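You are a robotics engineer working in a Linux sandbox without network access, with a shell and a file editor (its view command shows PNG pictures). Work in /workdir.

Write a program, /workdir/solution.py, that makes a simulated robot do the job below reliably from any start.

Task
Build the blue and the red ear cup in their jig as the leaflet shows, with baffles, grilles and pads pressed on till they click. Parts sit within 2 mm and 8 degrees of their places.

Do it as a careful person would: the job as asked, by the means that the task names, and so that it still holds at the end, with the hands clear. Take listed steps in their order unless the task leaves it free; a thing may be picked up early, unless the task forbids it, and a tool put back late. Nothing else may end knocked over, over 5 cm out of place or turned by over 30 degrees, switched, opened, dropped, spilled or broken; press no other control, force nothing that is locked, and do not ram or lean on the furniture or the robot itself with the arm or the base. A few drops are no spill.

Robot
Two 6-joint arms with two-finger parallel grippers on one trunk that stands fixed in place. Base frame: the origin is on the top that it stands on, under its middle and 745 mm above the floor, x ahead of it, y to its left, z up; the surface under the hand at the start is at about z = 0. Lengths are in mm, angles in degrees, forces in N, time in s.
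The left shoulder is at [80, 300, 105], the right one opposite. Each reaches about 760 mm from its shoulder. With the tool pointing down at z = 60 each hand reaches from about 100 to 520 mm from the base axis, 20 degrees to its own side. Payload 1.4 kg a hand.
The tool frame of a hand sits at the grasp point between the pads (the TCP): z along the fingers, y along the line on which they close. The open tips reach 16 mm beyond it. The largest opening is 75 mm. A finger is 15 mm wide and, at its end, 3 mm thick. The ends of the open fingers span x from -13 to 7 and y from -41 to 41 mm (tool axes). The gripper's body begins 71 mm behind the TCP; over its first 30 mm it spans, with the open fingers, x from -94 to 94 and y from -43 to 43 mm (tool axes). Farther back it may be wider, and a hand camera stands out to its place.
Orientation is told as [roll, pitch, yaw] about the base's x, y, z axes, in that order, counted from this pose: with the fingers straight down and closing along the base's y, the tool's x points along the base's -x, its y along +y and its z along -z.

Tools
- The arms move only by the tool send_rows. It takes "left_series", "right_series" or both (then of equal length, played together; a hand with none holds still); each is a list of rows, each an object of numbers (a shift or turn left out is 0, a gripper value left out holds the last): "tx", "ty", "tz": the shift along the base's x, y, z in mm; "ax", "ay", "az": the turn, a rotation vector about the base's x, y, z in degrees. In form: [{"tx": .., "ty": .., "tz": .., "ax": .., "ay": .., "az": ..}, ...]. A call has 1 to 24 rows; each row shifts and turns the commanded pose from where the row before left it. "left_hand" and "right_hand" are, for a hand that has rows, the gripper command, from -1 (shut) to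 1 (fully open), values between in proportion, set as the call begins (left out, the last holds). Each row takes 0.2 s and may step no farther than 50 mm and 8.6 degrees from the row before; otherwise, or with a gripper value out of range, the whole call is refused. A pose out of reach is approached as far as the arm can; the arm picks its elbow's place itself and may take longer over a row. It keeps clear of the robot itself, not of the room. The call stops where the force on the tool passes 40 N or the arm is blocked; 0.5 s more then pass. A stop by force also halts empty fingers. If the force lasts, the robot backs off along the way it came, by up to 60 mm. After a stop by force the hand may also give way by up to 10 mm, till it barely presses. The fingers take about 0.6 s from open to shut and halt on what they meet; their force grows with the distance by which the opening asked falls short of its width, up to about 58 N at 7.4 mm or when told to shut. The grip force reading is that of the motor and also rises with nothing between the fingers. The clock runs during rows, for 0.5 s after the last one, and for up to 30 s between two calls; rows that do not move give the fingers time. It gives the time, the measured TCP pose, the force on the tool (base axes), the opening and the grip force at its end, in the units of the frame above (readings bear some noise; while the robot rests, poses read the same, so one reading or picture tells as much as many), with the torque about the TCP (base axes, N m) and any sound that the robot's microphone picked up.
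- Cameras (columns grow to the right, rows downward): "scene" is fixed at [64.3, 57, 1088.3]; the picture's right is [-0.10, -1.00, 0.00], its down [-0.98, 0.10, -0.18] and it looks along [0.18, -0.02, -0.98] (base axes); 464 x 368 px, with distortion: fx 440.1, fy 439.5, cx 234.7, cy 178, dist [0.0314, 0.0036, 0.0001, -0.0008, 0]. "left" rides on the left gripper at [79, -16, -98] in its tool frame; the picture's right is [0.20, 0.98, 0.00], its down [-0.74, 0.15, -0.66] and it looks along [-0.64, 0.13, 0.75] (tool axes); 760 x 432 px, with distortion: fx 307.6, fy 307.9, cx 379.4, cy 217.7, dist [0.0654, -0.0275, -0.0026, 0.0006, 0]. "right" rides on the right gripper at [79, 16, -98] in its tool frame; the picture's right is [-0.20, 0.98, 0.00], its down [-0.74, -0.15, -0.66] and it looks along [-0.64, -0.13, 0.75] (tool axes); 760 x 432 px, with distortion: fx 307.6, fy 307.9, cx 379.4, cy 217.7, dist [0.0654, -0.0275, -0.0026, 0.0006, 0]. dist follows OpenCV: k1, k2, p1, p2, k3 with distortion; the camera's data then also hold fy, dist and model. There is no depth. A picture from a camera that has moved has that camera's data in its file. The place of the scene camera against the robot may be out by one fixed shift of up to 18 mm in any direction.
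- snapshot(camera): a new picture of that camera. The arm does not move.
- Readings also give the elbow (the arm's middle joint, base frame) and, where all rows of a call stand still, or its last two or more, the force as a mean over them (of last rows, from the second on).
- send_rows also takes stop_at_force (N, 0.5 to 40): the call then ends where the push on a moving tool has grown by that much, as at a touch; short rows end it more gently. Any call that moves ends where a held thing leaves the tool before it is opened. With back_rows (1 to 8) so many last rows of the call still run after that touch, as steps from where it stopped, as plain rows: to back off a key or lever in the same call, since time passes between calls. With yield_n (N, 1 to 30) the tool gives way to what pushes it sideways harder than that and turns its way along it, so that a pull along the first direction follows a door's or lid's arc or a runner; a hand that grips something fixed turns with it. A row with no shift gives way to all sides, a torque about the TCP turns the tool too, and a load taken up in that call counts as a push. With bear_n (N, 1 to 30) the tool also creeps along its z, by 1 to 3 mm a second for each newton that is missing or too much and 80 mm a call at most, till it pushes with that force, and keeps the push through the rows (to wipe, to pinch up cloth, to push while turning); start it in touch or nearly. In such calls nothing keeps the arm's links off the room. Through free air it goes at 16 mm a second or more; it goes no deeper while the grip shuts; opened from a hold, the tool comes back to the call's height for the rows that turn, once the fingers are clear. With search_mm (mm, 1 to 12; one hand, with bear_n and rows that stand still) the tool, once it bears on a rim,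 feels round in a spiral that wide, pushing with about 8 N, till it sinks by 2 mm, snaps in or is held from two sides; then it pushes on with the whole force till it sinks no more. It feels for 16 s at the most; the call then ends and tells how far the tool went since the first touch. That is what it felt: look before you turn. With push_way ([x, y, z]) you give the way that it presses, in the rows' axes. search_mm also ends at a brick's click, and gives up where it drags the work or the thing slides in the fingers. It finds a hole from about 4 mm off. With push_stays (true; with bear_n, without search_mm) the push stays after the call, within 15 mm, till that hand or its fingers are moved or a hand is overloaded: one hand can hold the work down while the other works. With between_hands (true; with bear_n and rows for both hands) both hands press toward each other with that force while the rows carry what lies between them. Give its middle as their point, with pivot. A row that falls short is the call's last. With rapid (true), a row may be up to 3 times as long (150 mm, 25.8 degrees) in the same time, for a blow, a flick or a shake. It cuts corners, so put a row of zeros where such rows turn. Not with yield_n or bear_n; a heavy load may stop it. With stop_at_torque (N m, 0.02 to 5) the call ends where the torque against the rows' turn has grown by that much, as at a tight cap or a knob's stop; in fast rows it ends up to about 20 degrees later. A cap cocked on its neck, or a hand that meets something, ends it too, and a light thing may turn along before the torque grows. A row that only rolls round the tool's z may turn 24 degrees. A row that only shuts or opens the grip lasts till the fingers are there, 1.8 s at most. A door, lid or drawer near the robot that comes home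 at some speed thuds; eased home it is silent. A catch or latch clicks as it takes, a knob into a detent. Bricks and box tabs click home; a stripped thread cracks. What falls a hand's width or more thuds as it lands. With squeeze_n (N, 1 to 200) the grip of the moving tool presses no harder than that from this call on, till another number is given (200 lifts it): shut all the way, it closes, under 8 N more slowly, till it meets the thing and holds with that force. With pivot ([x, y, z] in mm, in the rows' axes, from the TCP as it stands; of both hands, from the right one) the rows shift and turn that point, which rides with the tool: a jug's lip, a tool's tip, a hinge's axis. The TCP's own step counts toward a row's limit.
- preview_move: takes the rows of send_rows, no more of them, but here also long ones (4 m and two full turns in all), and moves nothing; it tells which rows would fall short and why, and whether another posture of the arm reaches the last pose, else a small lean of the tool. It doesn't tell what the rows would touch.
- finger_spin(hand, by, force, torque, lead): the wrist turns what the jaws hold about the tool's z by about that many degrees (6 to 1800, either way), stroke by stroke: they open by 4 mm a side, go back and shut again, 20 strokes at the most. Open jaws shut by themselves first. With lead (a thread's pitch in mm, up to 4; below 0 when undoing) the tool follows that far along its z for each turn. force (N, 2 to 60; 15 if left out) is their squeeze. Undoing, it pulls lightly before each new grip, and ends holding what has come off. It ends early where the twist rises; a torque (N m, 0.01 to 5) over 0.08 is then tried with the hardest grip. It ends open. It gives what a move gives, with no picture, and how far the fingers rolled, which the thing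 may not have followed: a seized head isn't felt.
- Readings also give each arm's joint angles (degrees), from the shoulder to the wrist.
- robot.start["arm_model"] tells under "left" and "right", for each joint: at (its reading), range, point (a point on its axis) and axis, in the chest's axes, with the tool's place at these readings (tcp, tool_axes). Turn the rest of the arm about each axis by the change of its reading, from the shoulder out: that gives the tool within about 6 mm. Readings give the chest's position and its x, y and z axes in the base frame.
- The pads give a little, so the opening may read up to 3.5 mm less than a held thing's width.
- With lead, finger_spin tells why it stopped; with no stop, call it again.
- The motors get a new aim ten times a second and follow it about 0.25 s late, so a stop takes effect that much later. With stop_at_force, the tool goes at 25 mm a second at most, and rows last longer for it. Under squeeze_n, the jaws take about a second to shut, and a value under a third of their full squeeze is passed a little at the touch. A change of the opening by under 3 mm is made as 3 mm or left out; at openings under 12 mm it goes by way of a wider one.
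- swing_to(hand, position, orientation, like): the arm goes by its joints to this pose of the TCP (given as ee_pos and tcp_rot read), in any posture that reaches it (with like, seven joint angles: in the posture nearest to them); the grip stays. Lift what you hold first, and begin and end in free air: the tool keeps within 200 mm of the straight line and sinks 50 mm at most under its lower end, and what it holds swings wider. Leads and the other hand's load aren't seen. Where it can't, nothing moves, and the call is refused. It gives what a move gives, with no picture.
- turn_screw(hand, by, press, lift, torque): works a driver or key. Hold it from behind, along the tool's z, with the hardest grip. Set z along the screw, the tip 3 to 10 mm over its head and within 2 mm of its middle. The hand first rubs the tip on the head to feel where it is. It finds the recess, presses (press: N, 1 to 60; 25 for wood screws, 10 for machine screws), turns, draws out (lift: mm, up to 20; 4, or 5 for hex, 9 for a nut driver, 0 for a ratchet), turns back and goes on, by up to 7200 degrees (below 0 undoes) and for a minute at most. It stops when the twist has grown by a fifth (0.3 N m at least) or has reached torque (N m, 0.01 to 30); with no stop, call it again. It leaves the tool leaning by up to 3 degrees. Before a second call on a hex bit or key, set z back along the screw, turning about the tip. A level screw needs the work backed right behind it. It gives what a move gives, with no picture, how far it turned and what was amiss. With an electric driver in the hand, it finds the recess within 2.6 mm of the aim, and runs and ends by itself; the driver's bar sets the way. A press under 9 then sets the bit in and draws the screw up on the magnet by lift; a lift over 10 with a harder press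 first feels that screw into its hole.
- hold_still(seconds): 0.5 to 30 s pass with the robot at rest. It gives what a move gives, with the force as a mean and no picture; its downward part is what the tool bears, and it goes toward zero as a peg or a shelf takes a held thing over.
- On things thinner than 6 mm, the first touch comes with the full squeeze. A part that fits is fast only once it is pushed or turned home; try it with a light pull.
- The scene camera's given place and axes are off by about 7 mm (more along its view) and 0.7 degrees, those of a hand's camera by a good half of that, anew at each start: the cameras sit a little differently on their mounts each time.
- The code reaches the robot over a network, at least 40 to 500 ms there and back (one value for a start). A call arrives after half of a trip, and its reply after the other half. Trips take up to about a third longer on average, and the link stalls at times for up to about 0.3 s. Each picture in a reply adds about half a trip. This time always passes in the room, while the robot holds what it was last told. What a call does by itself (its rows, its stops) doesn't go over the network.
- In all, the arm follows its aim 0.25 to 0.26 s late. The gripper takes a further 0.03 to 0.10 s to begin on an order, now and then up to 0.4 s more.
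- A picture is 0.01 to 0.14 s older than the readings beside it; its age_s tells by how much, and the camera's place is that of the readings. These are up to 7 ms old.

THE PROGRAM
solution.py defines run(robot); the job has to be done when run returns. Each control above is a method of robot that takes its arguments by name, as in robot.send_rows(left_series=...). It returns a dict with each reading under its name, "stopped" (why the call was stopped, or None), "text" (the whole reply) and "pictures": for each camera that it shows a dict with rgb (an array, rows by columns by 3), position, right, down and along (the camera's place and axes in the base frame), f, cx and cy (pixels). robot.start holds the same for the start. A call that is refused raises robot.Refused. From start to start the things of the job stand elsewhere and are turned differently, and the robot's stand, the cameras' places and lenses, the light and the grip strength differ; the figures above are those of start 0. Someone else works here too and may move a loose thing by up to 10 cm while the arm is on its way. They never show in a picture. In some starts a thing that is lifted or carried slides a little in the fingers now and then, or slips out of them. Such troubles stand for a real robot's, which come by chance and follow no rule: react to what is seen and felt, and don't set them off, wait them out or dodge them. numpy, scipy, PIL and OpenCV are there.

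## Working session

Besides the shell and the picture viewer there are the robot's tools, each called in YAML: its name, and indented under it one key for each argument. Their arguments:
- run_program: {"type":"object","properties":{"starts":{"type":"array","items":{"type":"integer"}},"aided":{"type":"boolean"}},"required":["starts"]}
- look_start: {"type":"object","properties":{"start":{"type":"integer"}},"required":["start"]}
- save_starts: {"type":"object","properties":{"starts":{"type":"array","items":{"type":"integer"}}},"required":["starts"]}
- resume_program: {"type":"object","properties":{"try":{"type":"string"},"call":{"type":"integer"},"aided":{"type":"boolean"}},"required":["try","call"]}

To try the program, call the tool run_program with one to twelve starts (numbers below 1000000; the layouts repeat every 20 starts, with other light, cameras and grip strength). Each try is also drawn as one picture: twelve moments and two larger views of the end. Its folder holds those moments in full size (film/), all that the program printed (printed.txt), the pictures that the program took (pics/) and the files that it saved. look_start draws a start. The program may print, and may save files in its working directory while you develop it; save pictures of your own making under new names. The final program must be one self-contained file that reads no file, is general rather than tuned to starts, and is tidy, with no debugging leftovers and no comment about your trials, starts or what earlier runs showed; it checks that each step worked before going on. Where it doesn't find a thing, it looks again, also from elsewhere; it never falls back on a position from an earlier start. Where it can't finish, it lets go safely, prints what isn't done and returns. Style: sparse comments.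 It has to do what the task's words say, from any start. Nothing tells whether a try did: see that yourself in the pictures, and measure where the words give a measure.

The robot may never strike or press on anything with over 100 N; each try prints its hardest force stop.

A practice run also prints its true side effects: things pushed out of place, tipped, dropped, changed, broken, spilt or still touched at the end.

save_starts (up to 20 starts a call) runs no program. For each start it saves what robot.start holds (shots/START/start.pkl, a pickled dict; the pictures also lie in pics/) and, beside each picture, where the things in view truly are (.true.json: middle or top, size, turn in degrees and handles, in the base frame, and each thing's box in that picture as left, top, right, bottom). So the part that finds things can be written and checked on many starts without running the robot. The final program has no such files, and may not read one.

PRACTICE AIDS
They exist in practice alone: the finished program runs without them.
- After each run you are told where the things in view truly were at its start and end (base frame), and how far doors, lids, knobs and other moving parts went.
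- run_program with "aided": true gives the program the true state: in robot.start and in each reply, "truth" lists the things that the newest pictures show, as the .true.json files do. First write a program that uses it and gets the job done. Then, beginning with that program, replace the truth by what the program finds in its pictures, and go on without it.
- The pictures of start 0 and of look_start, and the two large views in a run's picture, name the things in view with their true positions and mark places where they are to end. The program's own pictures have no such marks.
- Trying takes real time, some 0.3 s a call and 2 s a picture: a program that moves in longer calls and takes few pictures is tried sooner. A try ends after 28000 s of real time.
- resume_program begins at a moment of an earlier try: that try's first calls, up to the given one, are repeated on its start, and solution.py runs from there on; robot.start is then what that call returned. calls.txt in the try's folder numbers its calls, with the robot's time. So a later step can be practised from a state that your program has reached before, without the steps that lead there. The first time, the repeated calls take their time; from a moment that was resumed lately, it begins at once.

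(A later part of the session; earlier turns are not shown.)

```bash
cd /workdir && cat dev/lg.py dev/ins.py dev/ed.py; python dev/ins.py 027_start50 027_start52 027_start49; grep -n "TROUBLE\|plan \|EXC" runs/027_start50/log.txt runs/027_start52/log.txt runs/027_start49/log.txt | cut -c1-220
```

```text
"""lg.py RUN [-a] [-k PATTERN] [-f FROM] [-n LINES]: the log after the survey"""
import sys,glob,re,argparse
ap=argparse.ArgumentParser(); ap.add_argument('run'); ap.add_argument('-a',action='store_true'); ap.add_argument('-k'); ap.add_argument('-x'); ap.add_argument('-f',default=r'\] plan'); ap.add_argument('-n',type=int,default=150); ap.add_argument('-w',type=int,default=170); ap.add_argument('-b',type=int,default=0)
o=ap.parse_args()
L=open(sorted(glob.glob(f'/workdir/runs/*{o.run}'))[-1]+'/log.txt').read().split('\n')
L=[re.sub(r' +',' ',l).replace('[ ','[') if l.startswith('[') else l for l in L]
i=next(i for i,l in enumerate(L) if re.search(o.f,l)); n=0
for l in L[max(i-o.b,0):]:
    if l.startswith('  pic'): continue
    if o.k:
        if not re.search(o.k,l): continue
    elif not o.a and (re.match(r'    \d+s ',l) and "['" not in l and '["' not in l or re.search(r'\] (go|settle) ',l)): continue
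    if o.x and re.search(o.x,l): continue
    l=re.sub(r'np\.(int64|float64)','',l); l=re.sub(r'(\.\d\d)\d+',r'\1',l); l=re.sub(r' +',' ',l).replace('[ ','[').replace(' ]',']'); l=re.sub(r'^\[\d+\] ','',l)
    print(l[:o.w]); n+=1
    if n>=o.n: break
"""ins.py RUN..: one line for each insertion"""
import sys,glob,re
num=lambda s:[float(x) for x in re.findall(r'-?\d+\.?\d*(?:e-?\d+)?',s)]
for r in sys.argv[1:]:
  for run in sorted(glob.glob(f'/workdir/runs/*{r}*')):
    print(run.split('/')[-1]); line=''; t=0; t0=0
    for l in open(run+'/log.txt'):
        k=re.match(r'\s+(\d+)s ',l)
        if k:
            t=int(k[1])
            if 'heard' in l: line+=' <'+re.search(r"heard: (\w+)",l)[1]+('' if 'snap' not in l else ' %.0f'%num(l.split(' F ')[1])[2])+'>'
            continue
        w=l.split()
        if len(w)<2 or not l.startswith('['): continue
        if w[1]=='plan':
            if line: print(f'{line} {t-t0}s')
            line=' '+' '.join(w[2:4])+(' '+re.search(r"'(l|r)",l)[1] if "('" in l else ''); t0=t
        if w[1]=='felt': line+=f' f{float(w[2]):.1f}'
        if w[1]=='slid': line+=' S'
        if w[1]=='sunk': v=num(l.split(w[2],1)[1]); line+=f' h{v[3]:.1f}'+(f't{v[4]:.0f}' if v[4]>4 else '')
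        if w[1]=='rests': v=num(l.split(w[2],1)[1]); line+=f' r({v[4]:.1f},{v[5]:.1f},t{v[3]:.0f})'
        if w[1] in('TROUBLE','EXC'): line+=' !'+' '.join(w[2:])[:40]
    print(f'{line} {t-t0}s end {t}')
def sub(path, old, new, count=1):
    path='/workdir/src/'+[f for f in __import__('os').listdir('/workdir/src') if f.startswith(path)][0]
    s=open(path).read(); assert old in s, (path, old); open(path,'w').write(s.replace(old,new,count))
def between(path, a, b, new):
    path='/workdir/src/'+[f for f in __import__('os').listdir('/workdir/src') if f.startswith(path)][0]
    s=open(path).read(); i=s.index(a); j=s.index(b,i) if b else len(s); open(path,'w').write(s[:i]+new+s[j:])
027_start50
 aside board r 59s
 aside lens l !a lens is not where it was 34s
 shell blue r h0.4 r(0.4,-1.9,t0) 48s
 aside driver r 35s
 shell red r h0.3 r(0.0,-2.0,t1) 41s
 lens blue l f0.7 h0.2 r(0.3,0.4,t0) 82s
 lens red 0s
 aside lens l S S !a lens is not where it was 58s
 lens red r f0.4 h0.3 r(0.3,0.4,t0) 82s
 board blue r f0.2 h-0.2 r(0.3,-0.4,t0) 56s
 board red r S f0.7 h0.1 r(0.2,-0.4,t0) 60s
 baffle blue l h1.9 r(0.1,1.3,t0) <snap 24> r(-0.1,-0.0,t0) 68s
 baffle red r h0.7 r(1.0,0.6,t0) <snap 29> r(0.9,0.0,t0) 68s
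 driver blue l f-0.3 h2.0 r(0.1,0.7,t0) 59s
 driver red r f-0.4 h2.0 r(0.1,3.2,t4) r(-0.3,2.9,t4) r(0.1,3.1,t4) r(-0.3,2.4,t4) r(-0.4,1.8,t4) !a driver does not sit well in the red cu 99s
 driver red r !a driver is not where it was !no driver was found for the red cup !Traceback (most recent call last): 152s end 1196
027_start52
 aside driver r S 52s
 shell blue l !the left arm does not reach that far S 30s
 shell blue l h0.5 r(-0.5,-1.3,t0) 49s
 shell red r S h-1.0 r(0.4,-1.9,t1) 35s
 lens blue r f0.6 h0.4 r(-0.1,0.4,t0) 50s
 lens red r f0.1 h0.5 r(-0.1,0.6,t0) 52s
 board blue r S f-0.4 h0.1 r(0.2,0.4,t0) 48s
 board red r S f0.8 h-0.1 r(0.1,-0.3,t0) 43s
 baffle blue l h1.7 r(0.2,0.7,t0) !the left arm does not reach that far 53s
 baffle blue r S h-0.1 r(0.1,0.5,t0) <snap 29> r(0.2,-0.4,t0) 59s
 baffle red r h0.4 r(0.1,1.0,t0) <snap 20> r(-0.3,0.2,t0) 59s
 driver blue l f-1.0 h2.0 r(-0.1,1.3,t0) 56s
 driver red l !there is no clear way to the red cup 47s
 driver red l !there is no clear way to the red cup 29s
 driver red l !there is no clear way to the red cup !Traceback (most recent call last): 13s end 822
027_start49
 aside driver l S 58s
 shell blue l h0.6 r(0.1,-1.2,t1) 39s
 aside pad l 28s
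 shell red r h-0.1 r(0.1,-1.2,t0) 49s
 lens blue l f0.8 h0.2 r(-0.1,0.4,t0) 58s
 lens red l S f1.5 h0.3 r(0.0,0.2,t0) 57s
 board blue l S S f-1.8 h0.0 r(-0.6,-0.1,t0) 54s
 board red l S f0.7 h0.3 r(-0.5,-0.4,t0) 46s
 baffle blue l h2.1 r(-0.3,1.0,t0) <snap 23> r(-0.0,-0.1,t0) 66s
 baffle red r h0.3 r(0.1,-0.5,t1) <snap 20> r(0.1,-1.6,t0) 72s
 driver blue l f-0.3 h3.4 r(-0.4,0.8,t0) 53s
 driver red r f-0.8 h2.4 r(0.3,1.2,t0) 63s
 grille blue l h2.6 r(0.2,2.0,t0) <snap 22> r(-0.1,0.6,t0) 69s
 grille red r h1.6 r(0.2,1.3,t0) <snap 16> !the right arm does not reach that far r(0.1,0.6,t0) r(-0.1,0.7,t0) r(-0.0,0.7,t0) 80s
 pad blue l !the left arm was stopped (out of reach) 13s
 pad blue l S h2.2 r(-0.5,1.8,t0) <snap 22> r(-0.2,0.4,t0) 111s
 pad red l S S h2.2 r(-0.1,1.6,t0) <snap 16> r(-0.1,0.5,t0) 58s end 1140
runs/027_start50/log.txt:206:[151] plan aside board [327. -34.  16.] ('right', 270, 4, array([178., -13.,   1.]))
runs/027_start50/log.txt:249:[186] plan aside lens [312.  25.  13.] ('left', np.int64(300), 13, array([348., 415.,   1.]))
runs/027_start50/log.txt:282:[207] TROUBLE a lens is not where it was
runs/027_start50/log.txt:285:[211] plan shell blue [423. -84.  12.] 0.6 ('right', np.int64(0), 4)
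runs/027_start50/log.txt:356:[247] plan aside driver [ 345. -119.   13.] ('right', np.int64(0), 4, array([ 248., -499.,    1.]))
runs/027_start50/log.txt:395:[271] plan shell red [ 337. -278.   18.] 0.4 ('right', np.int64(0), 4)
runs/027_start50/log.txt:463:[307] plan lens blue [239. 117.   6.] 3.2 ('left', np.int64(315), 13)
runs/027_start50/log.txt:567:[374] plan lens red [377. 413.  10.] inf None
runs/027_start50/log.txt:568:[378] plan aside lens [377. 413.  10.] ('left', np.float64(269.9990577431816), 66, array([207., -55.,   3.]))
runs/027_start50/log.txt:609:[401] TROUBLE a lens is not where it was
runs/027_start50/log.txt:625:[424] plan lens red [205. -49.   6.] 3.2 ('right', np.int64(60), 13)
runs/027_start50/log.txt:740:[500] plan board blue [176. -13.   6.] 1.7 ('right', 270, 4)
runs/027_start50/log.txt:828:[554] plan board red [ 256. -274.    8.] 2.4 ('right', 180, 4)
runs/027_start50/log.txt:918:[607] plan baffle blue [399. 311.  18.] 0.4 ('left', np.int64(0), 4)
runs/027_start50/log.txt:1016:[668] plan baffle red [ 400. -381.   18.] 0.4 ('right', np.int64(345), 4)
runs/027_start50/log.txt:1116:[736] plan driver blue [223. 397.   6.] 0.8 ('left', np.int64(330), 4)
runs/027_start50/log.txt:1207:[787] plan driver red [ 247. -497.    7.] 0.4 ('right', np.int64(0), 4)
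runs/027_start50/log.txt:1370:[886] TROUBLE a driver does not sit well in the red cup
runs/027_start50/log.txt:1371:[887] plan driver red [298. -87.  36.] 0.5 ('right', np.int64(0), 4)
runs/027_start50/log.txt:1393:[917] TROUBLE a driver is not where it was
runs/027_start50/log.txt:1501:[997] TROUBLE no driver was found for the red cup
runs/027_start50/log.txt:1502:[997] EXC Traceback (most recent call last):
runs/027_start50/log.txt:1528:    trace("TROUBLE", trouble)  # DEV
runs/027_start52/log.txt:214:[153] plan aside driver [ 288. -133.   13.] ('right', np.int64(60), 4, array([150.,  -3.,   1.]))
runs/027_start52/log.txt:251:[172] plan shell blue [539. 174.  13.] 2.2 ('left', np.int64(60), 4)
runs/027_start52/log.txt:270:[181] TROUBLE the left arm does not reach that far
runs/027_start52/log.txt:295:[193] plan shell blue [364. 361.  13.] 0.5 ('left', np.int64(60), 4)
runs/027_start52/log.txt:387:[236] plan shell red [ 351. -377.   18.] 0.3 ('right', np.int64(345), 4)
runs/027_start52/log.txt:458:[275] plan lens blue [ 431. -165.    7.] 3.2 ('right', np.int64(15), 13)
runs/027_start52/log.txt:547:[326] plan lens red [ 415. -240.    7.] 3.2 ('right', np.int64(15), 13)
runs/027_start52/log.txt:657:[369] plan board blue [388. -63.   8.] 1.7 ('right', 270, 4)
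runs/027_start52/log.txt:752:[414] plan board red [ 384. -180.    8.] 1.5 ('right', 270, 4)
runs/027_start52/log.txt:843:[459] plan baffle blue [400. 209.  17.] 0.8 ('left', np.int64(345), 9)
runs/027_start52/log.txt:938:[509] TROUBLE the left arm does not reach that far
runs/027_start52/log.txt:940:[510] plan baffle blue [297. -83.  34.] 0.3 ('right', np.int64(90), 4)
runs/027_start52/log.txt:1045:[586] plan baffle red [ 399. -480.   17.] 0.3 ('right', np.int64(330), 4)
runs/027_start52/log.txt:1151:[645] plan driver blue [439. 311.   6.] 0.7 ('left', np.int64(0), 9)
runs/027_start52/log.txt:1272:[751] plan driver red [148.  -5.   5.] 6.0 ('left', np.int64(255), 22)
runs/027_start52/log.txt:1295:[759] TROUBLE there is no clear way to the red cup
runs/027_start52/log.txt:1315:[775] plan driver red [368. 301.   6.] 6.0 ('left', np.int64(255), 22)
runs/027_start52/log.txt:1338:[784] TROUBLE there is no clear way to the red cup
runs/027_start52/log.txt:1358:[799] plan driver red [369. 302.   6.] 5.9 ('left', np.int64(255), 22)
runs/027_start52/log.txt:1379:[807] TROUBLE there is no clear way to the red cup
runs/027_start52/log.txt:1380:[807] EXC Traceback (most recent call last):
runs/027_start52/log.txt:1409:    trace("TROUBLE", trouble)  # DEV
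runs/027_start49/log.txt:217:[148] plan aside driver [295. 228.  10.] ('left', np.float64(90.33492426193821), 17, array([180., 586.,   1.]))
runs/027_start49/log.txt:255:[177] plan shell blue [365. 337.  18.] 0.4 ('left', np.int64(15), 4)
runs/027_start49/log.txt:331:[209] plan aside pad [366.  40.  14.] ('left', np.float64(343.2075239447345), 13, array([184.,  16.,   1.]))
runs/027_start49/log.txt:369:[234] plan shell red [ 238. -289.   12.] 1.1 ('right', np.int64(60), 4)
runs/027_start49/log.txt:450:[280] plan lens blue [430. 134.   6.] 3.2 ('left', np.int64(0), 13)
runs/027_start49/log.txt:537:[329] plan lens red [220. -43.   6.] 3.1 ('left', np.int64(300), 13)
runs/027_start49/log.txt:643:[377] plan board blue [489. 479.   8.] 2.4 ('left', 0, 9)
runs/027_start49/log.txt:743:[427] plan board red [ 131. -109.    7.] 2.6 ('left', 270, 4)
runs/027_start49/log.txt:840:[471] plan baffle blue [401. 461.  17.] 0.4 ('left', np.int64(30), 4)
runs/027_start49/log.txt:951:[542] plan baffle red [ 400. -229.   18.] 0.6 ('right', np.int64(15), 4)
runs/027_start49/log.txt:1059:[616] plan driver blue [179. 584.   5.] 0.4 ('left', np.int64(90), 4)
runs/027_start49/log.txt:1157:[663] plan driver red [ 379. -359.    6.] 0.6 ('right', np.int64(345), 4)
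runs/027_start49/log.txt:1272:[718] plan grille blue [319. 466.  14.] 0.4 ('left', np.int64(45), 4)
runs/027_start49/log.txt:1399:[792] plan grille red [ 317. -234.   16.] 0.6 ('right', np.int64(15), 4)
runs/027_start49/log.txt:1497:[871] TROUBLE the right arm does not reach that far
runs/027_start49/log.txt:1527:[888] plan pad blue [184. 294.   8.] 3.1 ('left', np.int64(285), 4)
runs/027_start49/log.txt:1534:[892] TROUBLE the left arm was stopped (out of reach)
runs/027_start49/log.txt:1536:[929] plan pad blue [186. 290.   8.] 6.6 ('left', np.int64(300), 0)
runs/027_start49/log.txt:1655:[1036] plan pad red [185.  19.   9.] 0.4 ('left', np.int64(345), 4)
```

```bash
cd /workdir && cat src/c_pic.py src/d_jig.py; ls runs/027_start50
```

```text
# ---------------------------------------------------------------- pictures

# A finger's outline in the tool's frame, y counted outward from its pad.
FINGER = np.array([[6.1, 20.6, -43], [6, 7.6, -11.5], [6, 2.8, TIP], [6, 0.2, TIP], [-6.5, -0.2, TIP],
                   [-46.7, 1.8, -30]])
FINGER_ROOT = np.array([[6.1, 24, -58], [6.1, 2, -58], [-30, 24, -58], [-70, 3, -50], [-46.7, 12, -30], [-6.5, 2.8, TIP]])


def camera_frame(data):
    return frame(nearest_rotation(np.array([data["right"], data["down"], data["along"]]).T), data["position"])


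def finger_points(shape, gap, side):
    return (shape + Y * (gap if gap > 0.5 else -2.2) / 2) * [1, side, 1]


class Picture:
    """A hand camera's picture with the arm's state when it was taken."""

    def __init__(self, data, arm):
        self.arm, self.raw = arm, np.ascontiguousarray(data["rgb"])
        self.focus, self.centre = np.array([data["f"], data["fy"]]), np.array([data["cx"], data["cy"]])
        self.lens = np.array(data["dist"], float)
        self.angles, self.lag, self.gap = arm.angles.copy(), arm.lag, arm.gap
        self.jig_view = None
        self.update()

    def update(self):
        self.tool = self.arm.pose_at(self.angles, self.lag)
        self.pose = self.tool @ self.arm.mount
        self.free = self.free_of_hand()

    def pixels(self, seen):
        """Pixels of points given in the camera's frame."""
        depth = np.maximum(seen[..., 2], 1e-3)
        x, y = seen[..., 0] / depth, seen[..., 1] / depth
        r = np.minimum(x * x + y * y, 2.6)
        k1, k2, p1, p2, k3 = self.lens
        g = 1 + r * (k1 + r * (k2 + r * k3))
        bent = np.stack([x * g + 2 * p1 * x * y + p2 * (r + 2 * x * x),
                         y * g + p1 * (r + 2 * y * y) + 2 * p2 * x * y], -1)
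        return np.clip(bent * self.focus + self.centre, -9000, 9000)

    def project(self, points):
        return self.pixels((points - self.pose[:3, 3]) @ self.pose[:3, :3])

    def scale_at(self, point):
        """Pixels per millimetre."""
        return self.focus[0] / max((point - self.pose[:3, 3]) @ self.pose[:3, 2], 30)

    def on_level(self, pixels, z):
        K = np.array([[self.focus[0], 0, self.centre[0]], [0, self.focus[1], self.centre[1]], [0, 0, 1]])
        flat = cv2.undistortPoints(np.array(pixels, float).reshape(-1, 1, 2), K, self.lens)[:, 0]
        rays = np.c_[flat, np.ones(len(flat))] @ self.pose[:3, :3].T
        return self.pose[:3, 3] + rays * ((z - self.pose[2, 3]) / np.minimum(rays[:, 2], -1e-3))[:, None]

    def free_of_hand(self):
        mask = np.ones(self.raw.shape[:2], np.uint8)
        to_camera = inverse(self.arm.mount)
        for side in (1, -1):
            corners = finger_points(np.vstack([FINGER, FINGER_ROOT]), self.gap, side)
            for piece in (corners[[1, 2, 3, 4, 5, 11]], corners[[0, 1, 3, 5, 6, 7, 8, 9]]):
                outline = cv2.convexHull(np.int32(self.pixels(apply(to_camera, piece)) * 8))
                cv2.fillConvexPoly(mask, outline, 0, cv2.LINE_8, 3)
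        mask[-90:, 60:-60] = 0
        mask[:2] = mask[-2:] = mask[:, :2] = mask[:, -2:] = 0
        return cv2.erode(mask, np.ones((5, 5), np.uint8))

    def sample(self, image, pixels, how=cv2.INTER_LINEAR):
        flat = np.float32(pixels).reshape(-1, 2)
        padded = np.zeros((-(-max(len(flat), 1) // 256) * 256, 2), np.float32)
        padded[:len(flat)] = flat
        values = cv2.remap(image, padded.reshape(-1, 256, 2), None, how)
        return values.reshape((-1,) + image.shape[2:])[:len(flat)].reshape(pixels.shape[:-1] + image.shape[2:])

    def colours(self, pixels):
        return self.sample(self.raw, pixels) * self.arm.gains

    def roughness(self):
        grey = cv2.GaussianBlur(np.float32(self.raw).mean(-1), (0, 0), 0.8)
        return ramp(np.hypot(*np.gradient(grey)) / (grey + 20), 0.01, 0.05)

    @cached_property
    def unspeckled(self):
        """The picture with small dark spots filled in; thin dark lines stay."""
        strokes = [cv2.line(np.zeros((19, 19), np.uint8), (9 - x, 9 - y), (9 + x, 9 + y), 1)
                   for x, y, _ in np.rint(ring(9, 0, 16)[:8]).astype(int).tolist()]
        return np.min([cv2.morphologyEx(self.raw, cv2.MORPH_CLOSE, stroke) for stroke in strokes], 0)

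    def shows(self, pixels):
        return self.sample(self.free, pixels, cv2.INTER_NEAREST) > 0

    def across_edges(self, pixels, normals, reach, perforated=False):
        """Colours along short lines across edges, with their rates of change."""
        steps = np.arange(-reach - 2.5, reach + 2.51, 0.5)
        line = pixels[:, None] + steps[:, None] * normals[:, None]
        along = normals[:, None, ::-1] * [0.8, -0.8]
        image = self.unspeckled if perforated else self.raw
        colour = sum(np.float32(self.sample(image, line + k * along, cv2.INTER_CUBIC)) for k in (-1, 0, 1))
        colour *= self.arm.gains / 3
        return steps, colour, gaussian_filter1d(colour, 1.3, axis=1, order=1) * 2


def best_edges(steps, strength, trust=1.0):
    """Offset and strength of the best edge on each line."""
    reach = steps[-1] - 2.5
    inner = strength[:, 1:-1]
    peaks = np.zeros_like(strength)
    peaks[:, 1:-1] = inner * ((inner >= strength[:, :-2]) & (inner >= strength[:, 2:]))
    peaks = np.maximum(peaks, 0) * trust * (np.abs(steps) <= reach)
    k = np.clip(np.argmax(np.sqrt(peaks) * np.exp(-0.35 * (steps / reach) ** 2), 1), 1, len(steps) - 2)
    rows = np.arange(len(k))
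    a, b, c = strength[rows, k - 1], strength[rows, k], strength[rows, k + 1]
    return steps[k] + np.clip(0.25 * (a - c) / np.minimum(a - 2 * b + c, -1e-6), -0.5, 0.5), peaks[rows, k]


def edge_normals(project, points, ways, inward):
    """Pixels of edge points, and the unit normals there that point to the inner side."""
    pixels = project(points)
    normals = unit(project(points + 0.1 * ways) - pixels)[:, ::-1] * [-1, 1]
    side = np.sign(np.sum((project(points + 0.1 * inward) - pixels) * normals, 1))
    return pixels, normals * side[:, None]


def fit_pose(pose, misses, scale, prior, spread_of_prior):
    """Robust least squares on misses(pose), in pixels; gives the pose and its information matrix."""
    stiffness = np.diag(1 / np.asarray(spread_of_prior, float) ** 2) if np.ndim(spread_of_prior) == 1 else spread_of_prior
    for _ in range(3):
        miss = misses(pose)
        J = np.array([(misses(nudged(pose, 0.02 * e)) - miss) / 0.02 for e in np.eye(6)]).T
        weight = 1 / (1 + (miss / scale) ** 2) ** 2 / (2 * scale) ** 2
        information = J.T @ (J * weight[:, None])
        pose = nudged(pose, np.linalg.solve(information + stiffness,
                                            stiffness @ step_between(pose, prior) - J.T @ (weight * miss)))
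    return pose, information


def find_camera_mount(arm, pictures):
    """Fits the camera's place on the hand to the outline of the open fingers."""
    mean = Picture.__new__(Picture)
    mean.__dict__.update(pictures[0].__dict__, raw=np.mean([np.float32(p.raw) for p in pictures], 0))
    points, ways, inward = [], [], []
    for side in (1, -1):
        corners = finger_points(FINGER, np.median([p.gap for p in pictures]), side)
        p, w = spread(corners, (16, 12, 3, 5, 24), 0.15)
        points.append(p), ways.append(w), inward.append(corners[[1, 3, 5]].mean(0) - p)
    points, ways, inward = np.vstack(points), np.vstack(ways), np.vstack(inward)
    tool = given = inverse(arm.given_mount)
    for reach in (32, 20, 10, 5, 3, 2, 2):
        pixels, normals = edge_normals(lambda p: mean.pixels(apply(tool, p)), points, ways, inward)
        steps, colour, change = mean.across_edges(pixels, normals, reach)
        offset, strength = best_edges(steps, -change[..., 1] / (colour[..., 1] + 15))
        good = strength > 0.03
        found = pixels + offset[:, None] * normals
        tool, _ = fit_pose(tool, lambda T: np.sum((mean.pixels(apply(T, points)) - found) * normals, 1)[good],
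                           reach / 3, given, [8, 8, 8, 0.25, 0.25, 0.25])
    trace("mount", arm.side, (inverse(tool) - arm.given_mount)[:3, 3].round(1), np.mean(good & (np.abs(offset) < 1)).round(2))  # DEV
    if np.mean(good & (np.abs(offset) < 1)) < 0.6:
        raise Trouble("the %s fingers were not made out" % arm.side)
    arm.mount = inverse(tool)


# ---------------------------------------------------------------- the jig

JIG_TOP = 8.0
JIG_HALF = np.array([49.4, 104.2])
NEST_Y = {"blue": 52.0, "red": -52.0}
NEST_OUTER, NEST_INNER, NEST_HEIGHT = 32.0, 27.7, 6.5
LABEL_X, LABEL_HALF = (-47.3, -34.1), 17.0


def jig_edges():
    """Points, directions and kinds (0 plate, 1 label, 2 and 3 a nest's outer and inner rim) of the jig's edges."""
    x, y = JIG_HALF
    pieces = [spread([(x, y, 0), (-x, y, 0), (-x, -y, 0), (x, -y, 0), (x, y, 0)], (20, 40, 20, 40), 0.04) + (0,)]
    for middle in NEST_Y.values():
        (near, far), low, high = LABEL_X, middle - LABEL_HALF, middle + LABEL_HALF
        pieces.append(spread([(near, low, 0), (far, low, 0), (far, high, 0), (near, high, 0)], (4, 10, 4), 0.15) + (1,))
        for kind, radius, way in ((2, NEST_OUTER, 1), (3, NEST_INNER, -1)):
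            pieces.append((ring(radius, NEST_HEIGHT) + middle * Y, way * np.cross(Z, ring(1)), kind))
    return (np.vstack([p[0] for p in pieces]), np.vstack([p[1] for p in pieces]),
            np.concatenate([np.full(len(p[0]), p[2]) for p in pieces]))


JIG_EDGES = jig_edges()


def spot_jig(picture):
    """A first guess at the jig's pose: a pale plate with a blue and a red label, on the green top."""
    cell = 3.0
    xs, ys = np.arange(60, 560, cell), np.arange(-400, 400, cell)
    pixels = picture.project(np.stack(np.broadcast_arrays(xs[:, None], ys, JIG_TOP), -1))
    colour, shown = picture.colours(pixels) + 4, picture.shows(pixels)
    r, g, b = np.moveaxis(colour / colour.sum(-1, keepdims=True), -1, 0)
    layers = [np.float32(layer * shown) for layer in (
        (np.ptp([r, g, b], axis=0) < 0.09) & (colour.mean(-1) > 75), g - r > 0.12, b - r > 0.22, r - g > 0.25)]
    layers[1] *= g > b
    layers[2] *= b > g
    u, v = np.meshgrid(np.arange(-26, 27) * cell, np.arange(-44, 45) * cell, indexing="ij")
    best = (0, None)
    for yaw in range(-15, 16, 3):
        x, y = apply(frame(turn(-Z * yaw)), np.stack([u, v, 0 * u], -1)).transpose(2, 0, 1)[:2]
        outside = np.maximum(np.abs(x) - JIG_HALF[0], np.abs(y) - JIG_HALF[1])
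        labels = [(np.abs(x - np.mean(LABEL_X)) < 9) & (np.abs(y - middle) < 20) for middle in NEST_Y.values()]
        masks = [outside < 0, (outside > 0) & (outside < 20)] + labels
        score = 1
        for layer, mask in zip(layers, masks):
            score = score * (0.1 + cv2.filter2D(layer, -1, np.float32(mask / mask.sum()), borderType=cv2.BORDER_CONSTANT))
        i, j = np.unravel_index(np.argmax(score), score.shape)
        if score[i, j] > best[0]:
            best = (score[i, j], frame(turn(Z * yaw), (xs[i], ys[j], JIG_TOP)))
    return best


def fit_jig(picture, guess, reaches, leeway, hidden=None):
    """The jig's pose as this picture sees it, its information matrix, and how many edge points agree."""
    points, ways, kinds = JIG_EDGES
    pose = guess
    for reach in reaches:
        pixels, normals = edge_normals(lambda p: picture.project(apply(pose, p)), points, ways, np.cross(Z, ways))
        steps, colour, change = picture.across_edges(pixels, normals, reach)
        kind = kinds[:, None]
        strength = np.where(kind == 0, change[..., ::2].mean(-1), np.where(kind == 1, -change[..., 1], change.mean(-1)))
        outer, inner = np.roll(colour, 5, 1), np.roll(colour, -5, 1)
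        pale = np.where(kind == 1, outer.min(-1) / (outer.max(-1) + 1), inner.min(-1) / (inner.max(-1) + 1))
        green = ramp((outer[..., 1] - outer[..., 0]) / (outer.sum(-1) + 10), 0.0, 0.06)
        offset, strength = best_edges(steps, strength, ramp(pale, 0.55, 0.75) * np.where(kind == 0, 0.3 + 0.7 * green, 1))
        found = pixels + offset[:, None] * normals
        shown = picture.shows(pixels) & picture.shows(found) & ((kinds < 2) | (reach < 6))
        if hidden is not None:
            shown &= ~hidden(apply(pose, points))
        good = shown & (strength > 4)
        if good.sum() < 30:
            return guess, np.zeros((6, 6)), 0, 0.0

        def misses(T):
            return np.sum((picture.project(apply(T, points[good])) - found[good]) * normals[good], 1)

        pose, information = fit_pose(pose, misses, max(reach / 3, 0.6), guess, leeway)
    agreeing = int(np.sum(np.abs(misses(pose)) < 0.6))
    return pose, information, agreeing, agreeing / shown.sum()


def balance_colours(arm, pictures, jig):
    """Scales the camera's colours so that the jig's plate looks a light grey."""
    plate = apply(jig, np.stack(np.broadcast_arrays(np.arange(-30, 46, 5.0)[:, None], np.arange(-100, 101, 5), 0), -1))
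    seen = []
    for picture in pictures:
        pixels = picture.project(plate)
        seen.append(picture.sample(picture.raw, pixels)[picture.shows(pixels)] + 1.0)
    seen = np.vstack(seen)
    clear = seen[seen.max(1) < 250]
    arm.gains = np.float32(190 / np.median(seen[:, 1]) / np.median(clear / clear[:, 1:2], 0))


def calibrate(arms, pictures, jig):
    """Fits the arms' errors and the jig's place to all views of the jig; gives the jig's pose."""
    count = len(ERROR_SPREAD)
    views = [p for p in pictures if p.jig_view is not None]
    stiffness = np.diag(np.r_[np.tile(1 / ERROR_SPREAD ** 2, len(arms)), 1e-6, 1e-6, 1e-4])
    for _ in range(4):
        A = stiffness.copy()
        b = -stiffness @ np.concatenate([arm.errors for arm in arms] + [np.zeros(3)])
        for i, arm in enumerate(arms):
            # The readings are within a few millimetres where the arm starts.
            drift = [(arm.modelled(arm.zero, 0, arm.errors + 0.02 * e) - arm.rest)[:3, 3] for e in np.eye(count + 1, count)]
            J, own = (drift[:-1] - drift[-1]).T / 0.02, slice(count * i, count * (i + 1))
            A[own, own] += J.T @ J / 9
            b[own] -= J.T @ drift[-1] / 9
        for picture in views:
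            arm, (seen, information) = picture.arm, picture.jig_view

            def misses(errors):
                return step_between(jig, arm.modelled(picture.angles, picture.lag, errors) @ arm.mount @ seen)

            miss = misses(arm.errors)
            J = np.zeros((6, len(b)))
            first = count * arms.index(arm)
            J[:, first:first + count] = np.array([misses(arm.errors + 0.02 * e) - miss for e in np.eye(count)]).T / 0.02
            J[[0, 1, 5], [-3, -2, -1]] = -1
            weight = np.linalg.inv(np.linalg.inv(information + 1e-4 * np.eye(6)) + np.diag([0.1] * 3 + [0.01] * 3))
            weight /= max(1, np.sqrt(miss @ weight @ miss) / 4)
            A += J.T @ weight @ J
            b -= J.T @ weight @ miss
        change = np.linalg.solve(A, b)
        for i, arm in enumerate(arms):
            arm.errors = arm.errors + change[count * i:count * (i + 1)]
        jig = nudged(jig, np.r_[change[-3:-1], 0, 0, 0, change[-1]])
    for picture in pictures:
        picture.update()
    return jig


calls.txt
data.pkl
film
film.png
log.txt
pics
printed.txt
solution.py
```

```bash
cd /workdir && sed -n 249,284p runs/027_start50/log.txt | cut -c1-200; echo ......; python dev/lg.py 027_start50 -a -f "plan driver red" -n 150 -w 150 | sed -n 30,150p
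```

```text
[186] plan aside lens [312.  25.  13.] ('left', np.int64(300), 13, array([348., 415.,   1.]))
    261s r n15 tip [ 257.4 -337.   125.7] F [4.9 0.2 2.6] gap 19.1  
[189] go right [ 257. -335.  140.] 8.602322236780026 13
    265s l n13 tip [309.2  25.7  58.9] F [-5.4  4.4 -1.5] gap 32.0 {'left_hand': -0.1466666666666666} 
[190] go left [311.  26.  71.] 32.50470161915343 11
  pic 49 left
  sight lens pic 49 agr 0.82 at [311.3  25.4  13.3] tilt 0.3 moved [-1.1  0.4  0.2] TRUE [311.0, 26.0, 13.0] t0 y46.0
    268s l n6 tip [314.   23.2  31.8] F [-0.4 -0.3  2.1] gap 32.0  
  pic 50 left
  sight lens pic 50 agr 0.85 at [311.4  24.9  13.5] tilt 0.3 moved [ 0.1 -0.4  0.2] TRUE [311.0, 26.0, 13.0] t0 y46.0
    270s l n3 tip [313.4  24.   19.6] F [0.7 0.4 2.7] gap 32.0  
    271s l n2 tip [311.7  23.7  14.8] F [-0.4  0.8 -1.9] gap 32.0  
    272s l n2 tip [311.6  23.4  14.8] F [-0.8  1.2 -1.7] gap 32.0  
    273s l n2 tip [312.1  23.8  14.6] F [-2.6  3.9 -1.3] gap 32.0  
[195] settle left 3 [ 0.14 -0.38 -0.39  0.13 -0.21  0.62]
[195] miss [-0.1  0.4  0.4 -0.1  0.2 -0.6]
    276s l n7 tip [318.   27.2  14.7] F [-2.5  3.5 -2.9] gap 15.1 {'squeeze_n': 30, 'left_hand': -1.0} 
[197] gripped lens 18 15.1
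    278s l n5 tip [318.1  28.2  15.5] F [ -5.9   5.3 -19. ] gap 14.6  
  pic 51 left
  sight lens pic 51 agr 0.35 at [318.2  29.9  14.7] tilt 1.1 moved [ 0.2 -0.2  0.2] TRUE [315.0, 31.0, 19.0] t90 y121.0
  sight lens pic 51 agr 0.44 at [318.1  29.8  15.2] tilt 0.5 moved [ 0.1 -0.4  0.7] TRUE [315.0, 31.0, 19.0] t90 y121.0
  sight lens pic 51 agr 0.48 at [317.7  29.5  10. ] tilt 0.9 moved [-0.9  0.  -0.6] TRUE [315.0, 31.0, 19.0] t90 y121.0
  sight lens pic 51 agr 0.51 at [318.4  28.9  15.3] tilt 11.1 moved [ 0.2 -1.   1. ] TRUE [315.0, 31.0, 19.0] t90 y121.0
  sight lens pic 51 agr 0.44 at [318.   30.2  14.3] tilt 13.3 moved [ 0.1  0.  -0.6] TRUE [315.0, 31.0, 19.0] t90 y121.0
  sight lens pic 51 agr 0.36 at [318.1  28.8  14.5] tilt 24.4 moved [-0.1 -0.8  0.4] TRUE [315.0, 31.0, 19.0] t90 y121.0
  sight lens pic 51 agr 0.39 at [317.   30.   15.8] tilt 22.0 moved [-0.6 -0.7  0.4] TRUE [315.0, 31.0, 19.0] t90 y121.0
  sight lens pic 51 agr 0.42 at [318.9  28.    6.4] tilt 1.8 moved [-0.3 -0.8 -0.4] TRUE [315.0, 31.0, 19.0] t90 y121.0
[200] held [-0.3  0.1 -0.1 -0.  -0.   0. ] [0.48 0.44 0.43 0.48 0.41 0.29 0.32 0.32]
    282s l n14 tip [348.  414.8  63.1] F [5.4 2.4 2.2] gap 10.3  
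    284s l n3 tip [346.4 415.4  30.8] F [0.3 1.2 1.6] gap 10.3  
[206] go left [346. 414.  51.] 41.14758216882194 15
  pic 52 left
[207] TROUBLE a lens is not where it was
    286s l n4 tip [346.8 415.   30.5] F [-0.8 -0.9 -1.8] gap 16.2 {'left_hand': -0.5653333333333332} 
    288s l n6 tip [348.6 415.7  60.8] F [ 0.7 -0.1 -3.9] gap 16.2  
......
 974s r n2 tip [297.9 -89.3 48.7] F [2.1 2.1 -0.4] gap 38.9 ['stops so far: 1, the hardest at 40 N']
 975s r n2 tip [297.8 -88.8 48.9] F [2. 3.6 2.6] gap 38.9 ['stops so far: 1, the hardest at 40 N']
 976s r n2 tip [297.7 -88.7 49.] F [3. 2.7 0.9] gap 38.9 ['stops so far: 1, the hardest at 40 N']
 978s r n2 tip [296.3 -87.2 49.] F [-0.6 -1.1 -0.1] gap 38.9 ['stops so far: 1, the hardest at 40 N']
settle right 5 [0.45 -0.41 0.44 -0.08 -0.02 -0.19]
anchor 162 0.85 [-0.58 1.56 0.12 0.01 -0.13 0.09]
 sight shell pic 154 agr 0.92 at [297.4 -88.5 22.6] tilt 0.0 moved [0.2 -1.1 -0.2] TRUE [297.0, -88.0, 20.0] t0 y67.0
 sight driver pic 154 agr 0.79 at [297.1 -87.5 47.7] tilt 0.1 moved [0. -0. -0.] TRUE [296.0, -89.0, 48.0] t0 y-29.0
 sight driver pic 154 agr 0.82 at [297.1 -87.5 47.7] tilt 0.6 moved [0. -0.1 0.] TRUE [296.0, -89.0, 48.0] t0 y-29.0
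held [-0. -0. 0. 0.2 0.1 -0.] [0.92 0.82]
 980s r n2 tip [299.3 -89.4 47.5] F [3.5 4.8 0.8] gap 38.9 ['stops so far: 1, the hardest at 40 N']
 981s r n2 tip [298.9 -91.3 47.7] F [-0.1 0.7 -0.2] gap 38.9 ['stops so far: 1, the hardest at 40 N']
settle right 1 [0.03 0.34 -0.05 0.26 -0. -0.23]
 983s r n5 tip [298.3 -91.5 44.2] F [-3.1 -2.6 3.1] gap 38.9 ['stops so far: 1, the hardest at 40 N']
dipped 3.49 [-3.1 -2.6 3.1]
 984s r n5 tip [298.4 -91.6 44.3] F [-3.7 -2.8 4.3] gap 38.9 ['stops so far: 1, the hardest at 40 N']
dipped -0.03 [-3.7 -2.8 4.3]
 sight shell pic 155 agr 0.53 at [297.2 -87. 22.8] tilt 0.0 moved [-0.1 0.3 0.] TRUE [297.0, -88.0, 20.0] t0 y67.0
 sight driver pic 155 agr 0.76 at [298.6 -91.7 42.7] tilt 0.9 moved [-0. -0. 0.1] TRUE [298.0, -93.0, 43.0] t1 y-29.0
 sight driver pic 155 agr 0.78 at [298.6 -91.8 42.8] tilt 1.0 moved [0. -0.1 0.1] TRUE [298.0, -93.0, 43.0] t1 y-29.0
held [0. 0. -0.1 0.1 -0. -0.] [0.89 0.78]
felt -0.42 0.9 [1.4 -4.5 6.7] [0.51 0.33 -0.79]
 986s r n3 tip [298.2 -92.2 46.5] F [0.9 1.9 -2.6] gap 38.9 ['stops so far: 1, the hardest at 40 N']
 988s r n3 tip [298.1 -88.5 45.2] F [6.5 3.6 1.1] gap 38.9 ['stops so far: 1, the hardest at 40 N']
 989s r n2 tip [296.7 -86.5 46.6] F [2.6 0. -0.2] gap 38.9 ['stops so far: 1, the hardest at 40 N']
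 990s r n2 tip [297.4 -87.4 46.8] F [-1.8 -2.4 -1.5] gap 38.9 ['stops so far: 1, the hardest at 40 N']
settle right 2 [0.04 0.21 -0.53 -0.13 -0.17 -1.35]
 sight shell pic 156 agr 0.50 at [297. -87.1 22.7] tilt 0.0 moved [-0.2 0.2 -0.] TRUE [297.0, -88.0, 20.0] t0 y67.0
 sight driver pic 156 agr 0.79 at [297.8 -87.4 45.5] tilt 0.2 moved [0.1 0. -0.1] TRUE [298.0, -89.0, 46.0] t0 y-28.0
 sight driver pic 156 agr 0.80 at [297.9 -87.3 45.3] tilt 0.4 moved [0.2 0. -0.3] TRUE [298.0, -89.0, 46.0] t0 y-28.0
held [-0.1 -0.1 0.2 0.1 0.1 -0.] [0.92 0.8]
aim [0. 0. 0.] [-0.05 -0.45 0.] 9.67 0.2
 992s r n2 tip [297.8 -86.8 46.7] F [-0.5 -0.5 -1.1] gap 38.9 ['stops so far: 1, the hardest at 40 N']
 993s r n2 tip [296.2 -87.6 46.9] F [-0.3 -1.9 -0.7] gap 38.9 ['stops so far: 1, the hardest at 40 N']
 995s r n2 tip [297.8 -86.7 46.7] F [-0.7 -1.8 -0.7] gap 38.9 ['stops so far: 1, the hardest at 40 N']
 996s r n2 tip [296.8 -87.7 46.8] F [1.4 0.1 -0.1] gap 38.9 ['stops so far: 1, the hardest at 40 N']
 997s r n2 tip [297.2 -87.3 46.6] F [-0.3 -0.9 -1.7] gap 38.9 ['stops so far: 1, the hardest at 40 N']
settle right 5 [0.2 0.17 -0.37 -0.14 -0.24 -1.03]
 sight shell pic 157 agr 0.97 at [296.8 -87.2 22.7] tilt 0.0 moved [-0.4 0.2 -0.] TRUE [297.0, -88.0, 20.0] t0 y67.0
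 sight driver pic 157 agr 0.79 at [298. -87.3 45.5] tilt 0.2 moved [0.1 0. -0.2] TRUE [297.0, -88.0, 46.0] t0 y-29.0
 sight driver pic 157 agr 0.78 at [298.2 -87.2 45.3] tilt 0.3 moved [0.3 0.1 -0.4] TRUE [297.0, -88.0, 46.0] t0 y-29.0
held [-0.1 -0.1 0.2 0.1 0.1 -0.] [0.92 0.78]
aim [0. 0. 0.] [0.15 -0.44 0.] 9.7 0.3
 999s r n2 tip [297.3 -87. 46.6] F [-2.6 -2.8 -1.9] gap 38.9 ['stops so far: 1, the hardest at 40 N']
settle right 1 [0.17 -0.09 -0.34 -0.14 -0.28 -0.4]
 sight shell pic 158 agr 0.93 at [296.9 -87.3 22.7] tilt 0.0 moved [-0.3 0. -0.] TRUE [297.0, -88.0, 20.0] t0 y67.0
 sight driver pic 158 agr 0.80 at [297.7 -86.9 45.7] tilt 0.3 moved [0.1 0. -0.1] TRUE [297.0, -88.0, 46.0] t0 y-29.0
 sight driver pic 158 agr 0.80 at [297.7 -86.9 45.6] tilt 0.4 moved [0.2 0. -0.2] TRUE [297.0, -88.0, 46.0] t0 y-29.0
held [-0.1 -0. 0.1 0.1 0.1 -0.] [0.93 0.8]
aim [0. 0. 0.] [-0.17 -0.09 0.] 9.86 0.3
 1001s r n5 tip [296.6 -87.9 40.6] F [-1.8 -2. 0.3] gap 38.9 ['stops so far: 1, the hardest at 40 N']
dipped 6.31 [-1.8 -2. 0.3]
 1003s r n5 tip [296.9 -87.9 38.9] F [-4. -3. 3.1] gap 38.9 ['stops so far: 1, the hardest at 40 N']
dipped 1.66 [-4. -3. 3.1]
 1005s r n5 tip [296.9 -87.7 39.1] F [-4.3 -3.2 4.6] gap 38.9 ['stops so far: 1, the hardest at 40 N']
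dipped -0.14 [-4.3 -3.2 4.6]
 sight shell pic 159 agr 0.96 at [297. -87.3 22.8] tilt 0.0 moved [-0.2 -0. 0.] TRUE [296.0, -88.0, 20.0] t1 y68.0
 sight driver pic 159 agr 0.83 at [297.3 -87.6 37.9] tilt 1.7 moved [0.1 0.1 -0.1] TRUE [296.0, -89.0, 38.0] t2 y-29.0
 sight driver pic 159 agr 0.78 at [297.4 -87.5 37.8] tilt 1.6 moved [0.2 0.1 -0.2] TRUE [296.0, -89.0, 38.0] t2 y-29.0
held [-0.1 -0. 0.1 0. 0. -0.] [0.96 0.78]
sunk driver 0 [-0.17 -0.39 2.05] 1.7
 1007s r n4 tip [296.6 -87.5 39.1] F [-1.5 -0.8 -0.3] gap 45.9 {'right_hand': 0.22} ['stops so far: 1, the hardest at 40 N']
 1009s r n6 tip [296.6 -87.5 61.5] F [0. -0.2 -2.7] gap 45.9 ['stops so far: 1, the hardest at 40 N']
anchor 166 0.82 [-0.13 0.77 -0.08 -0.05 -0.06 0.24]
 sight shell pic 160 agr 0.85 at [297.1 -88.1 22.4] tilt 0.0 moved [-0.1 -0.8 -0.4] TRUE [297.0, -88.0, 20.0] t0 y67.0
 sight driver pic 160 agr 0.43 at [297.3 -87.4 35.6] tilt 0.1 moved [0. -0. -0.3] TRUE [297.0, -88.0, 38.0] t4 y-30.0
 sight driver pic 160 agr 0.90 at [297.9 -87. 37.2] tilt 4.2 moved [0.4 0. -0.8] TRUE [297.0, -88.0, 38.0] t4 y-30.0
 sight driver pic 160 agr 0.90 at [297.9 -87. 37.2] tilt 4.3 moved [0.5 0.4 -0.8] TRUE [297.0, -88.0, 38.0] t4 y-30.0
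rests driver [0.35 0.05 1.23] 4.2 0.12 3.17 0
 1013s r n8 tip [297.2 -84.2 63.3] F [4.9 4.2 0.8] gap 45.9 ['stops so far: 1, the hardest at 40 N']
go right [297. -87. 79.] 23.55 6
anchor 162 0.83 [0.13 0.48 0.35 0.14 -0.17 0.15]
 sight shell pic 161 agr 0.92 at [296.9 -88.1 22.6] tilt 0.0 moved [-0.3 -0.8 -0.2] TRUE [297.0, -88.0, 20.0] t0 y67.0
 sight driver pic 161 agr 0.42 at [297.3 -87.3 35.8] tilt 0.1 moved [0.1 -0. -0.1] TRUE [297.0, -88.0, 38.0] t4 y-30.0
 sight driver pic 161 agr 0.91 at [298.1 -87.4 37.] tilt 3.9 moved [0.5 -0.2 -1.] TRUE [297.0, -88.0, 38.0] t4 y-30.0
 sight driver pic 161 agr 0.90 at [298.2 -87.4 36.9] tilt 4.0 moved [0.2 -0.3 -0.3] TRUE [297.0, -88.0, 38.0] t4 y-30.0
rests driver [0.53 -0.23 1.05] 3.9 -0.34 2.91 0
 1016s r n8 tip [299.8 -85.8 63.7] F [-4.3 -4.8 -1.5] gap 45.9 ['stops so far: 1, the hardest at 40 N']
go right [297. -87. 79.] 23.79 6
anchor 177 0.87 [0.24 0.06 0.03 0.06 -0.17 -0.05]
 sight shell pic 162 agr 0.92 at [297.1 -88.1 22.4] tilt 0.0 moved [-0.1 -0.8 -0.4] TRUE [297.0, -88.0, 20.0] t0 y67.0
 sight driver pic 162 agr 0.45 at [297.2 -87.2 35.6] tilt 0.1 moved [-0. 0.1 -0.3] TRUE [297.0, -88.0, 38.0] t4 y-30.0
 sight driver pic 162 agr 0.90 at [297.9 -87. 37.1] tilt 4.3 moved [0.3 0.1 -0.8] TRUE [297.0, -88.0, 38.0] t4 y-30.0
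 sight driver pic 162 agr 0.88 at [298. -87. 36.9] tilt 4.2 moved [-0.1 0.4 -0.] TRUE [297.0, -88.0, 38.0] t4 y-30.0
rests driver [0.33 0.07 1.16] 4.3 0.09 3.06 0
 1018s r n3 tip [297.2 -86.9 64.3] F [-6.9 -4. -2.2] gap 26.5 {'right_hand': -0.30} ['stops so far: 1, the hardest at 40 N']
 1020s r n4 tip [297.1 -87.5 48.6] F [0.1 -0.3 3.4] gap 26.5 ['stops so far: 1, the hardest at 40 N']
 1021s r n2 tip [295.7 -87.7 45.3] F [0.5 0. 0.5] gap 26.5 ['stops so far: 1, the hardest at 40 N']
 1023s r n2 tip [296. -88.1 45.4] F [0.3 -0.9 -0.8] gap 26.5 ['stops so far: 1, the hardest at 40 N']
 1024s r n2 tip [295.9 -88. 45.3] F [0.7 -0.8 0.1] gap 26.5 ['stops so far: 1, the hardest at 40 N']
 1025s r n2 tip [296.1 -88.2 45.3] F [-3.3 -3.5 -1.6] gap 26.5 ['stops so far: 1, the hardest at 40 N']
 1026s r n2 tip [296.1 -88.1 45.3] F [0.2 -0.4 0.3] gap 26.5 ['stops so far: 1, the hardest at 40 N']
 1028s r n2 tip [296.3 -88.2 45.3] F [0. 0.5 0.9] gap 26.5 ['stops so far: 1, the hardest at 40 N']
 1029s r n2 tip [296.6 -88.4 45.1] F [0.8 1.9 0.6] gap 26.5 ['stops so far: 1, the hardest at 40 N']
 1030s r n2 tip [296.1 -88.2 45.2] F [-0.9 -1. -0.7] gap 26.5 ['stops so far: 1, the hardest at 40 N']
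 1031s r n2 tip [296.3 -88.3 45.5] F [-3.2 -2.9 -1.5] gap 26.5 ['stops so far: 1, the hardest at 40 N']
settle right 9 [0.91 0.95 -0.89 -0.02 -0.01 -0.32]
 1033s r n5 tip [296.4 -88. 45.] F [-5.2 -4. 2.3] gap 26.5 ['stops so far: 1, the hardest at 40 N']
dipped 0.52 [-5.2 -4. 2.3]
 1035s r n5 tip [296.2 -88. 45.] F [-4.1 -3.4 3.1] gap 26.5 ['stops so far: 1, the hardest at 40 N']
dipped 0.01 [-4.1 -3.4 3.1]
 1037s r n6 tip [296.3 -87.9 44.7] F [0.3 1.1 4.1] gap 26.5 ['stops so far: 1, the hardest at 40 N']
press 2 [-1. -0.6 1.6 -0.4 0.6 0.3] [0.3 1.1 4.1]
 1039s r n5 tip [296.2 -88.2 44.6] F [0.7 -0.8 0.6] gap 26.5 ['stops so far: 1, the hardest at 40 N']
 1041s r n5 tip [297.8 -89. 68.6] F [0.5 0.9 -2.8] gap 26.5 ['stops so far: 1, the hardest at 40 N']
anchor 174 0.8 [-0.51 0.53 0.33 0.03 0.02 0.11]
 sight shell pic 163 agr 0.77 at [297.1 -88.1 22.5] tilt 0.0 moved [-0.1 -0.7 -0.3] TRUE [297.0, -88.0, 20.0] t0 y68.0
 sight driver pic 163 agr 0.67 at [297.5 -86.9 36.3] tilt 0.1 moved [0.2 0.5 0.3] TRUE [296.0, -87.0, 37.0] t4 y-28.0
 sight driver pic 163 agr 0.93 at [297.4 -86.8 36.8] tilt 3.8 moved [-0.1 0.3 -1.1] TRUE [296.0, -87.0, 37.0] t4 y-28.0
 sight driver pic 163 agr 0.93 at [297.5 -86.8 36.7] tilt 3.7 moved [-0.4 0.2 -0.4] TRUE [296.0, -87.0, 37.0] t4 y-28.0
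rests driver [-0.14 0.28 0.87] 3.8 -0.31 2.36 0
 1044s r n8 tip [298.7 -87.9 63.4] F [5.1 3.7 0.8] gap 26.5 ['stops so far: 1, the hardest at 40 N']
go right [297. -87. 79.] 23.55 6
anchor 150 0.82 [0.24 -0.29 0.21 0.18 -0.11 0.14]
 sight shell pic 164 agr 0.91 at [297. -88. 22.7] tilt 0.0 moved [-0.3 -0.7 -0.1] TRUE [297.0, -88.0, 20.0] t0 y68.0
 sight driver pic 164 agr 0.79 at [297.8 -87.2 36.2] tilt 0.4 moved [0.5 0.1 0.3] TRUE [296.0, -87.0, 37.0] t4 y-28.0
 sight driver pic 164 agr 0.92 at [297.7 -87.2 36.6] tilt 3.6 moved [0.1 -0.1 -1.3] TRUE [296.0, -87.0, 37.0] t4 y-28.0
 sight driver pic 164 agr 0.93 at [297.8 -87.3 36.5] tilt 3.5 moved [0.4 -0.4 -0.3] TRUE [296.0, -87.0, 37.0] t4 y-28.0
rests driver [0.22 -0.11 0.53] 3.5 -0.38 1.8 0
TROUBLE a driver does not sit well in the red cup
plan driver red [298. -87. 36.] 0.5 ('right', (0), 4)
```

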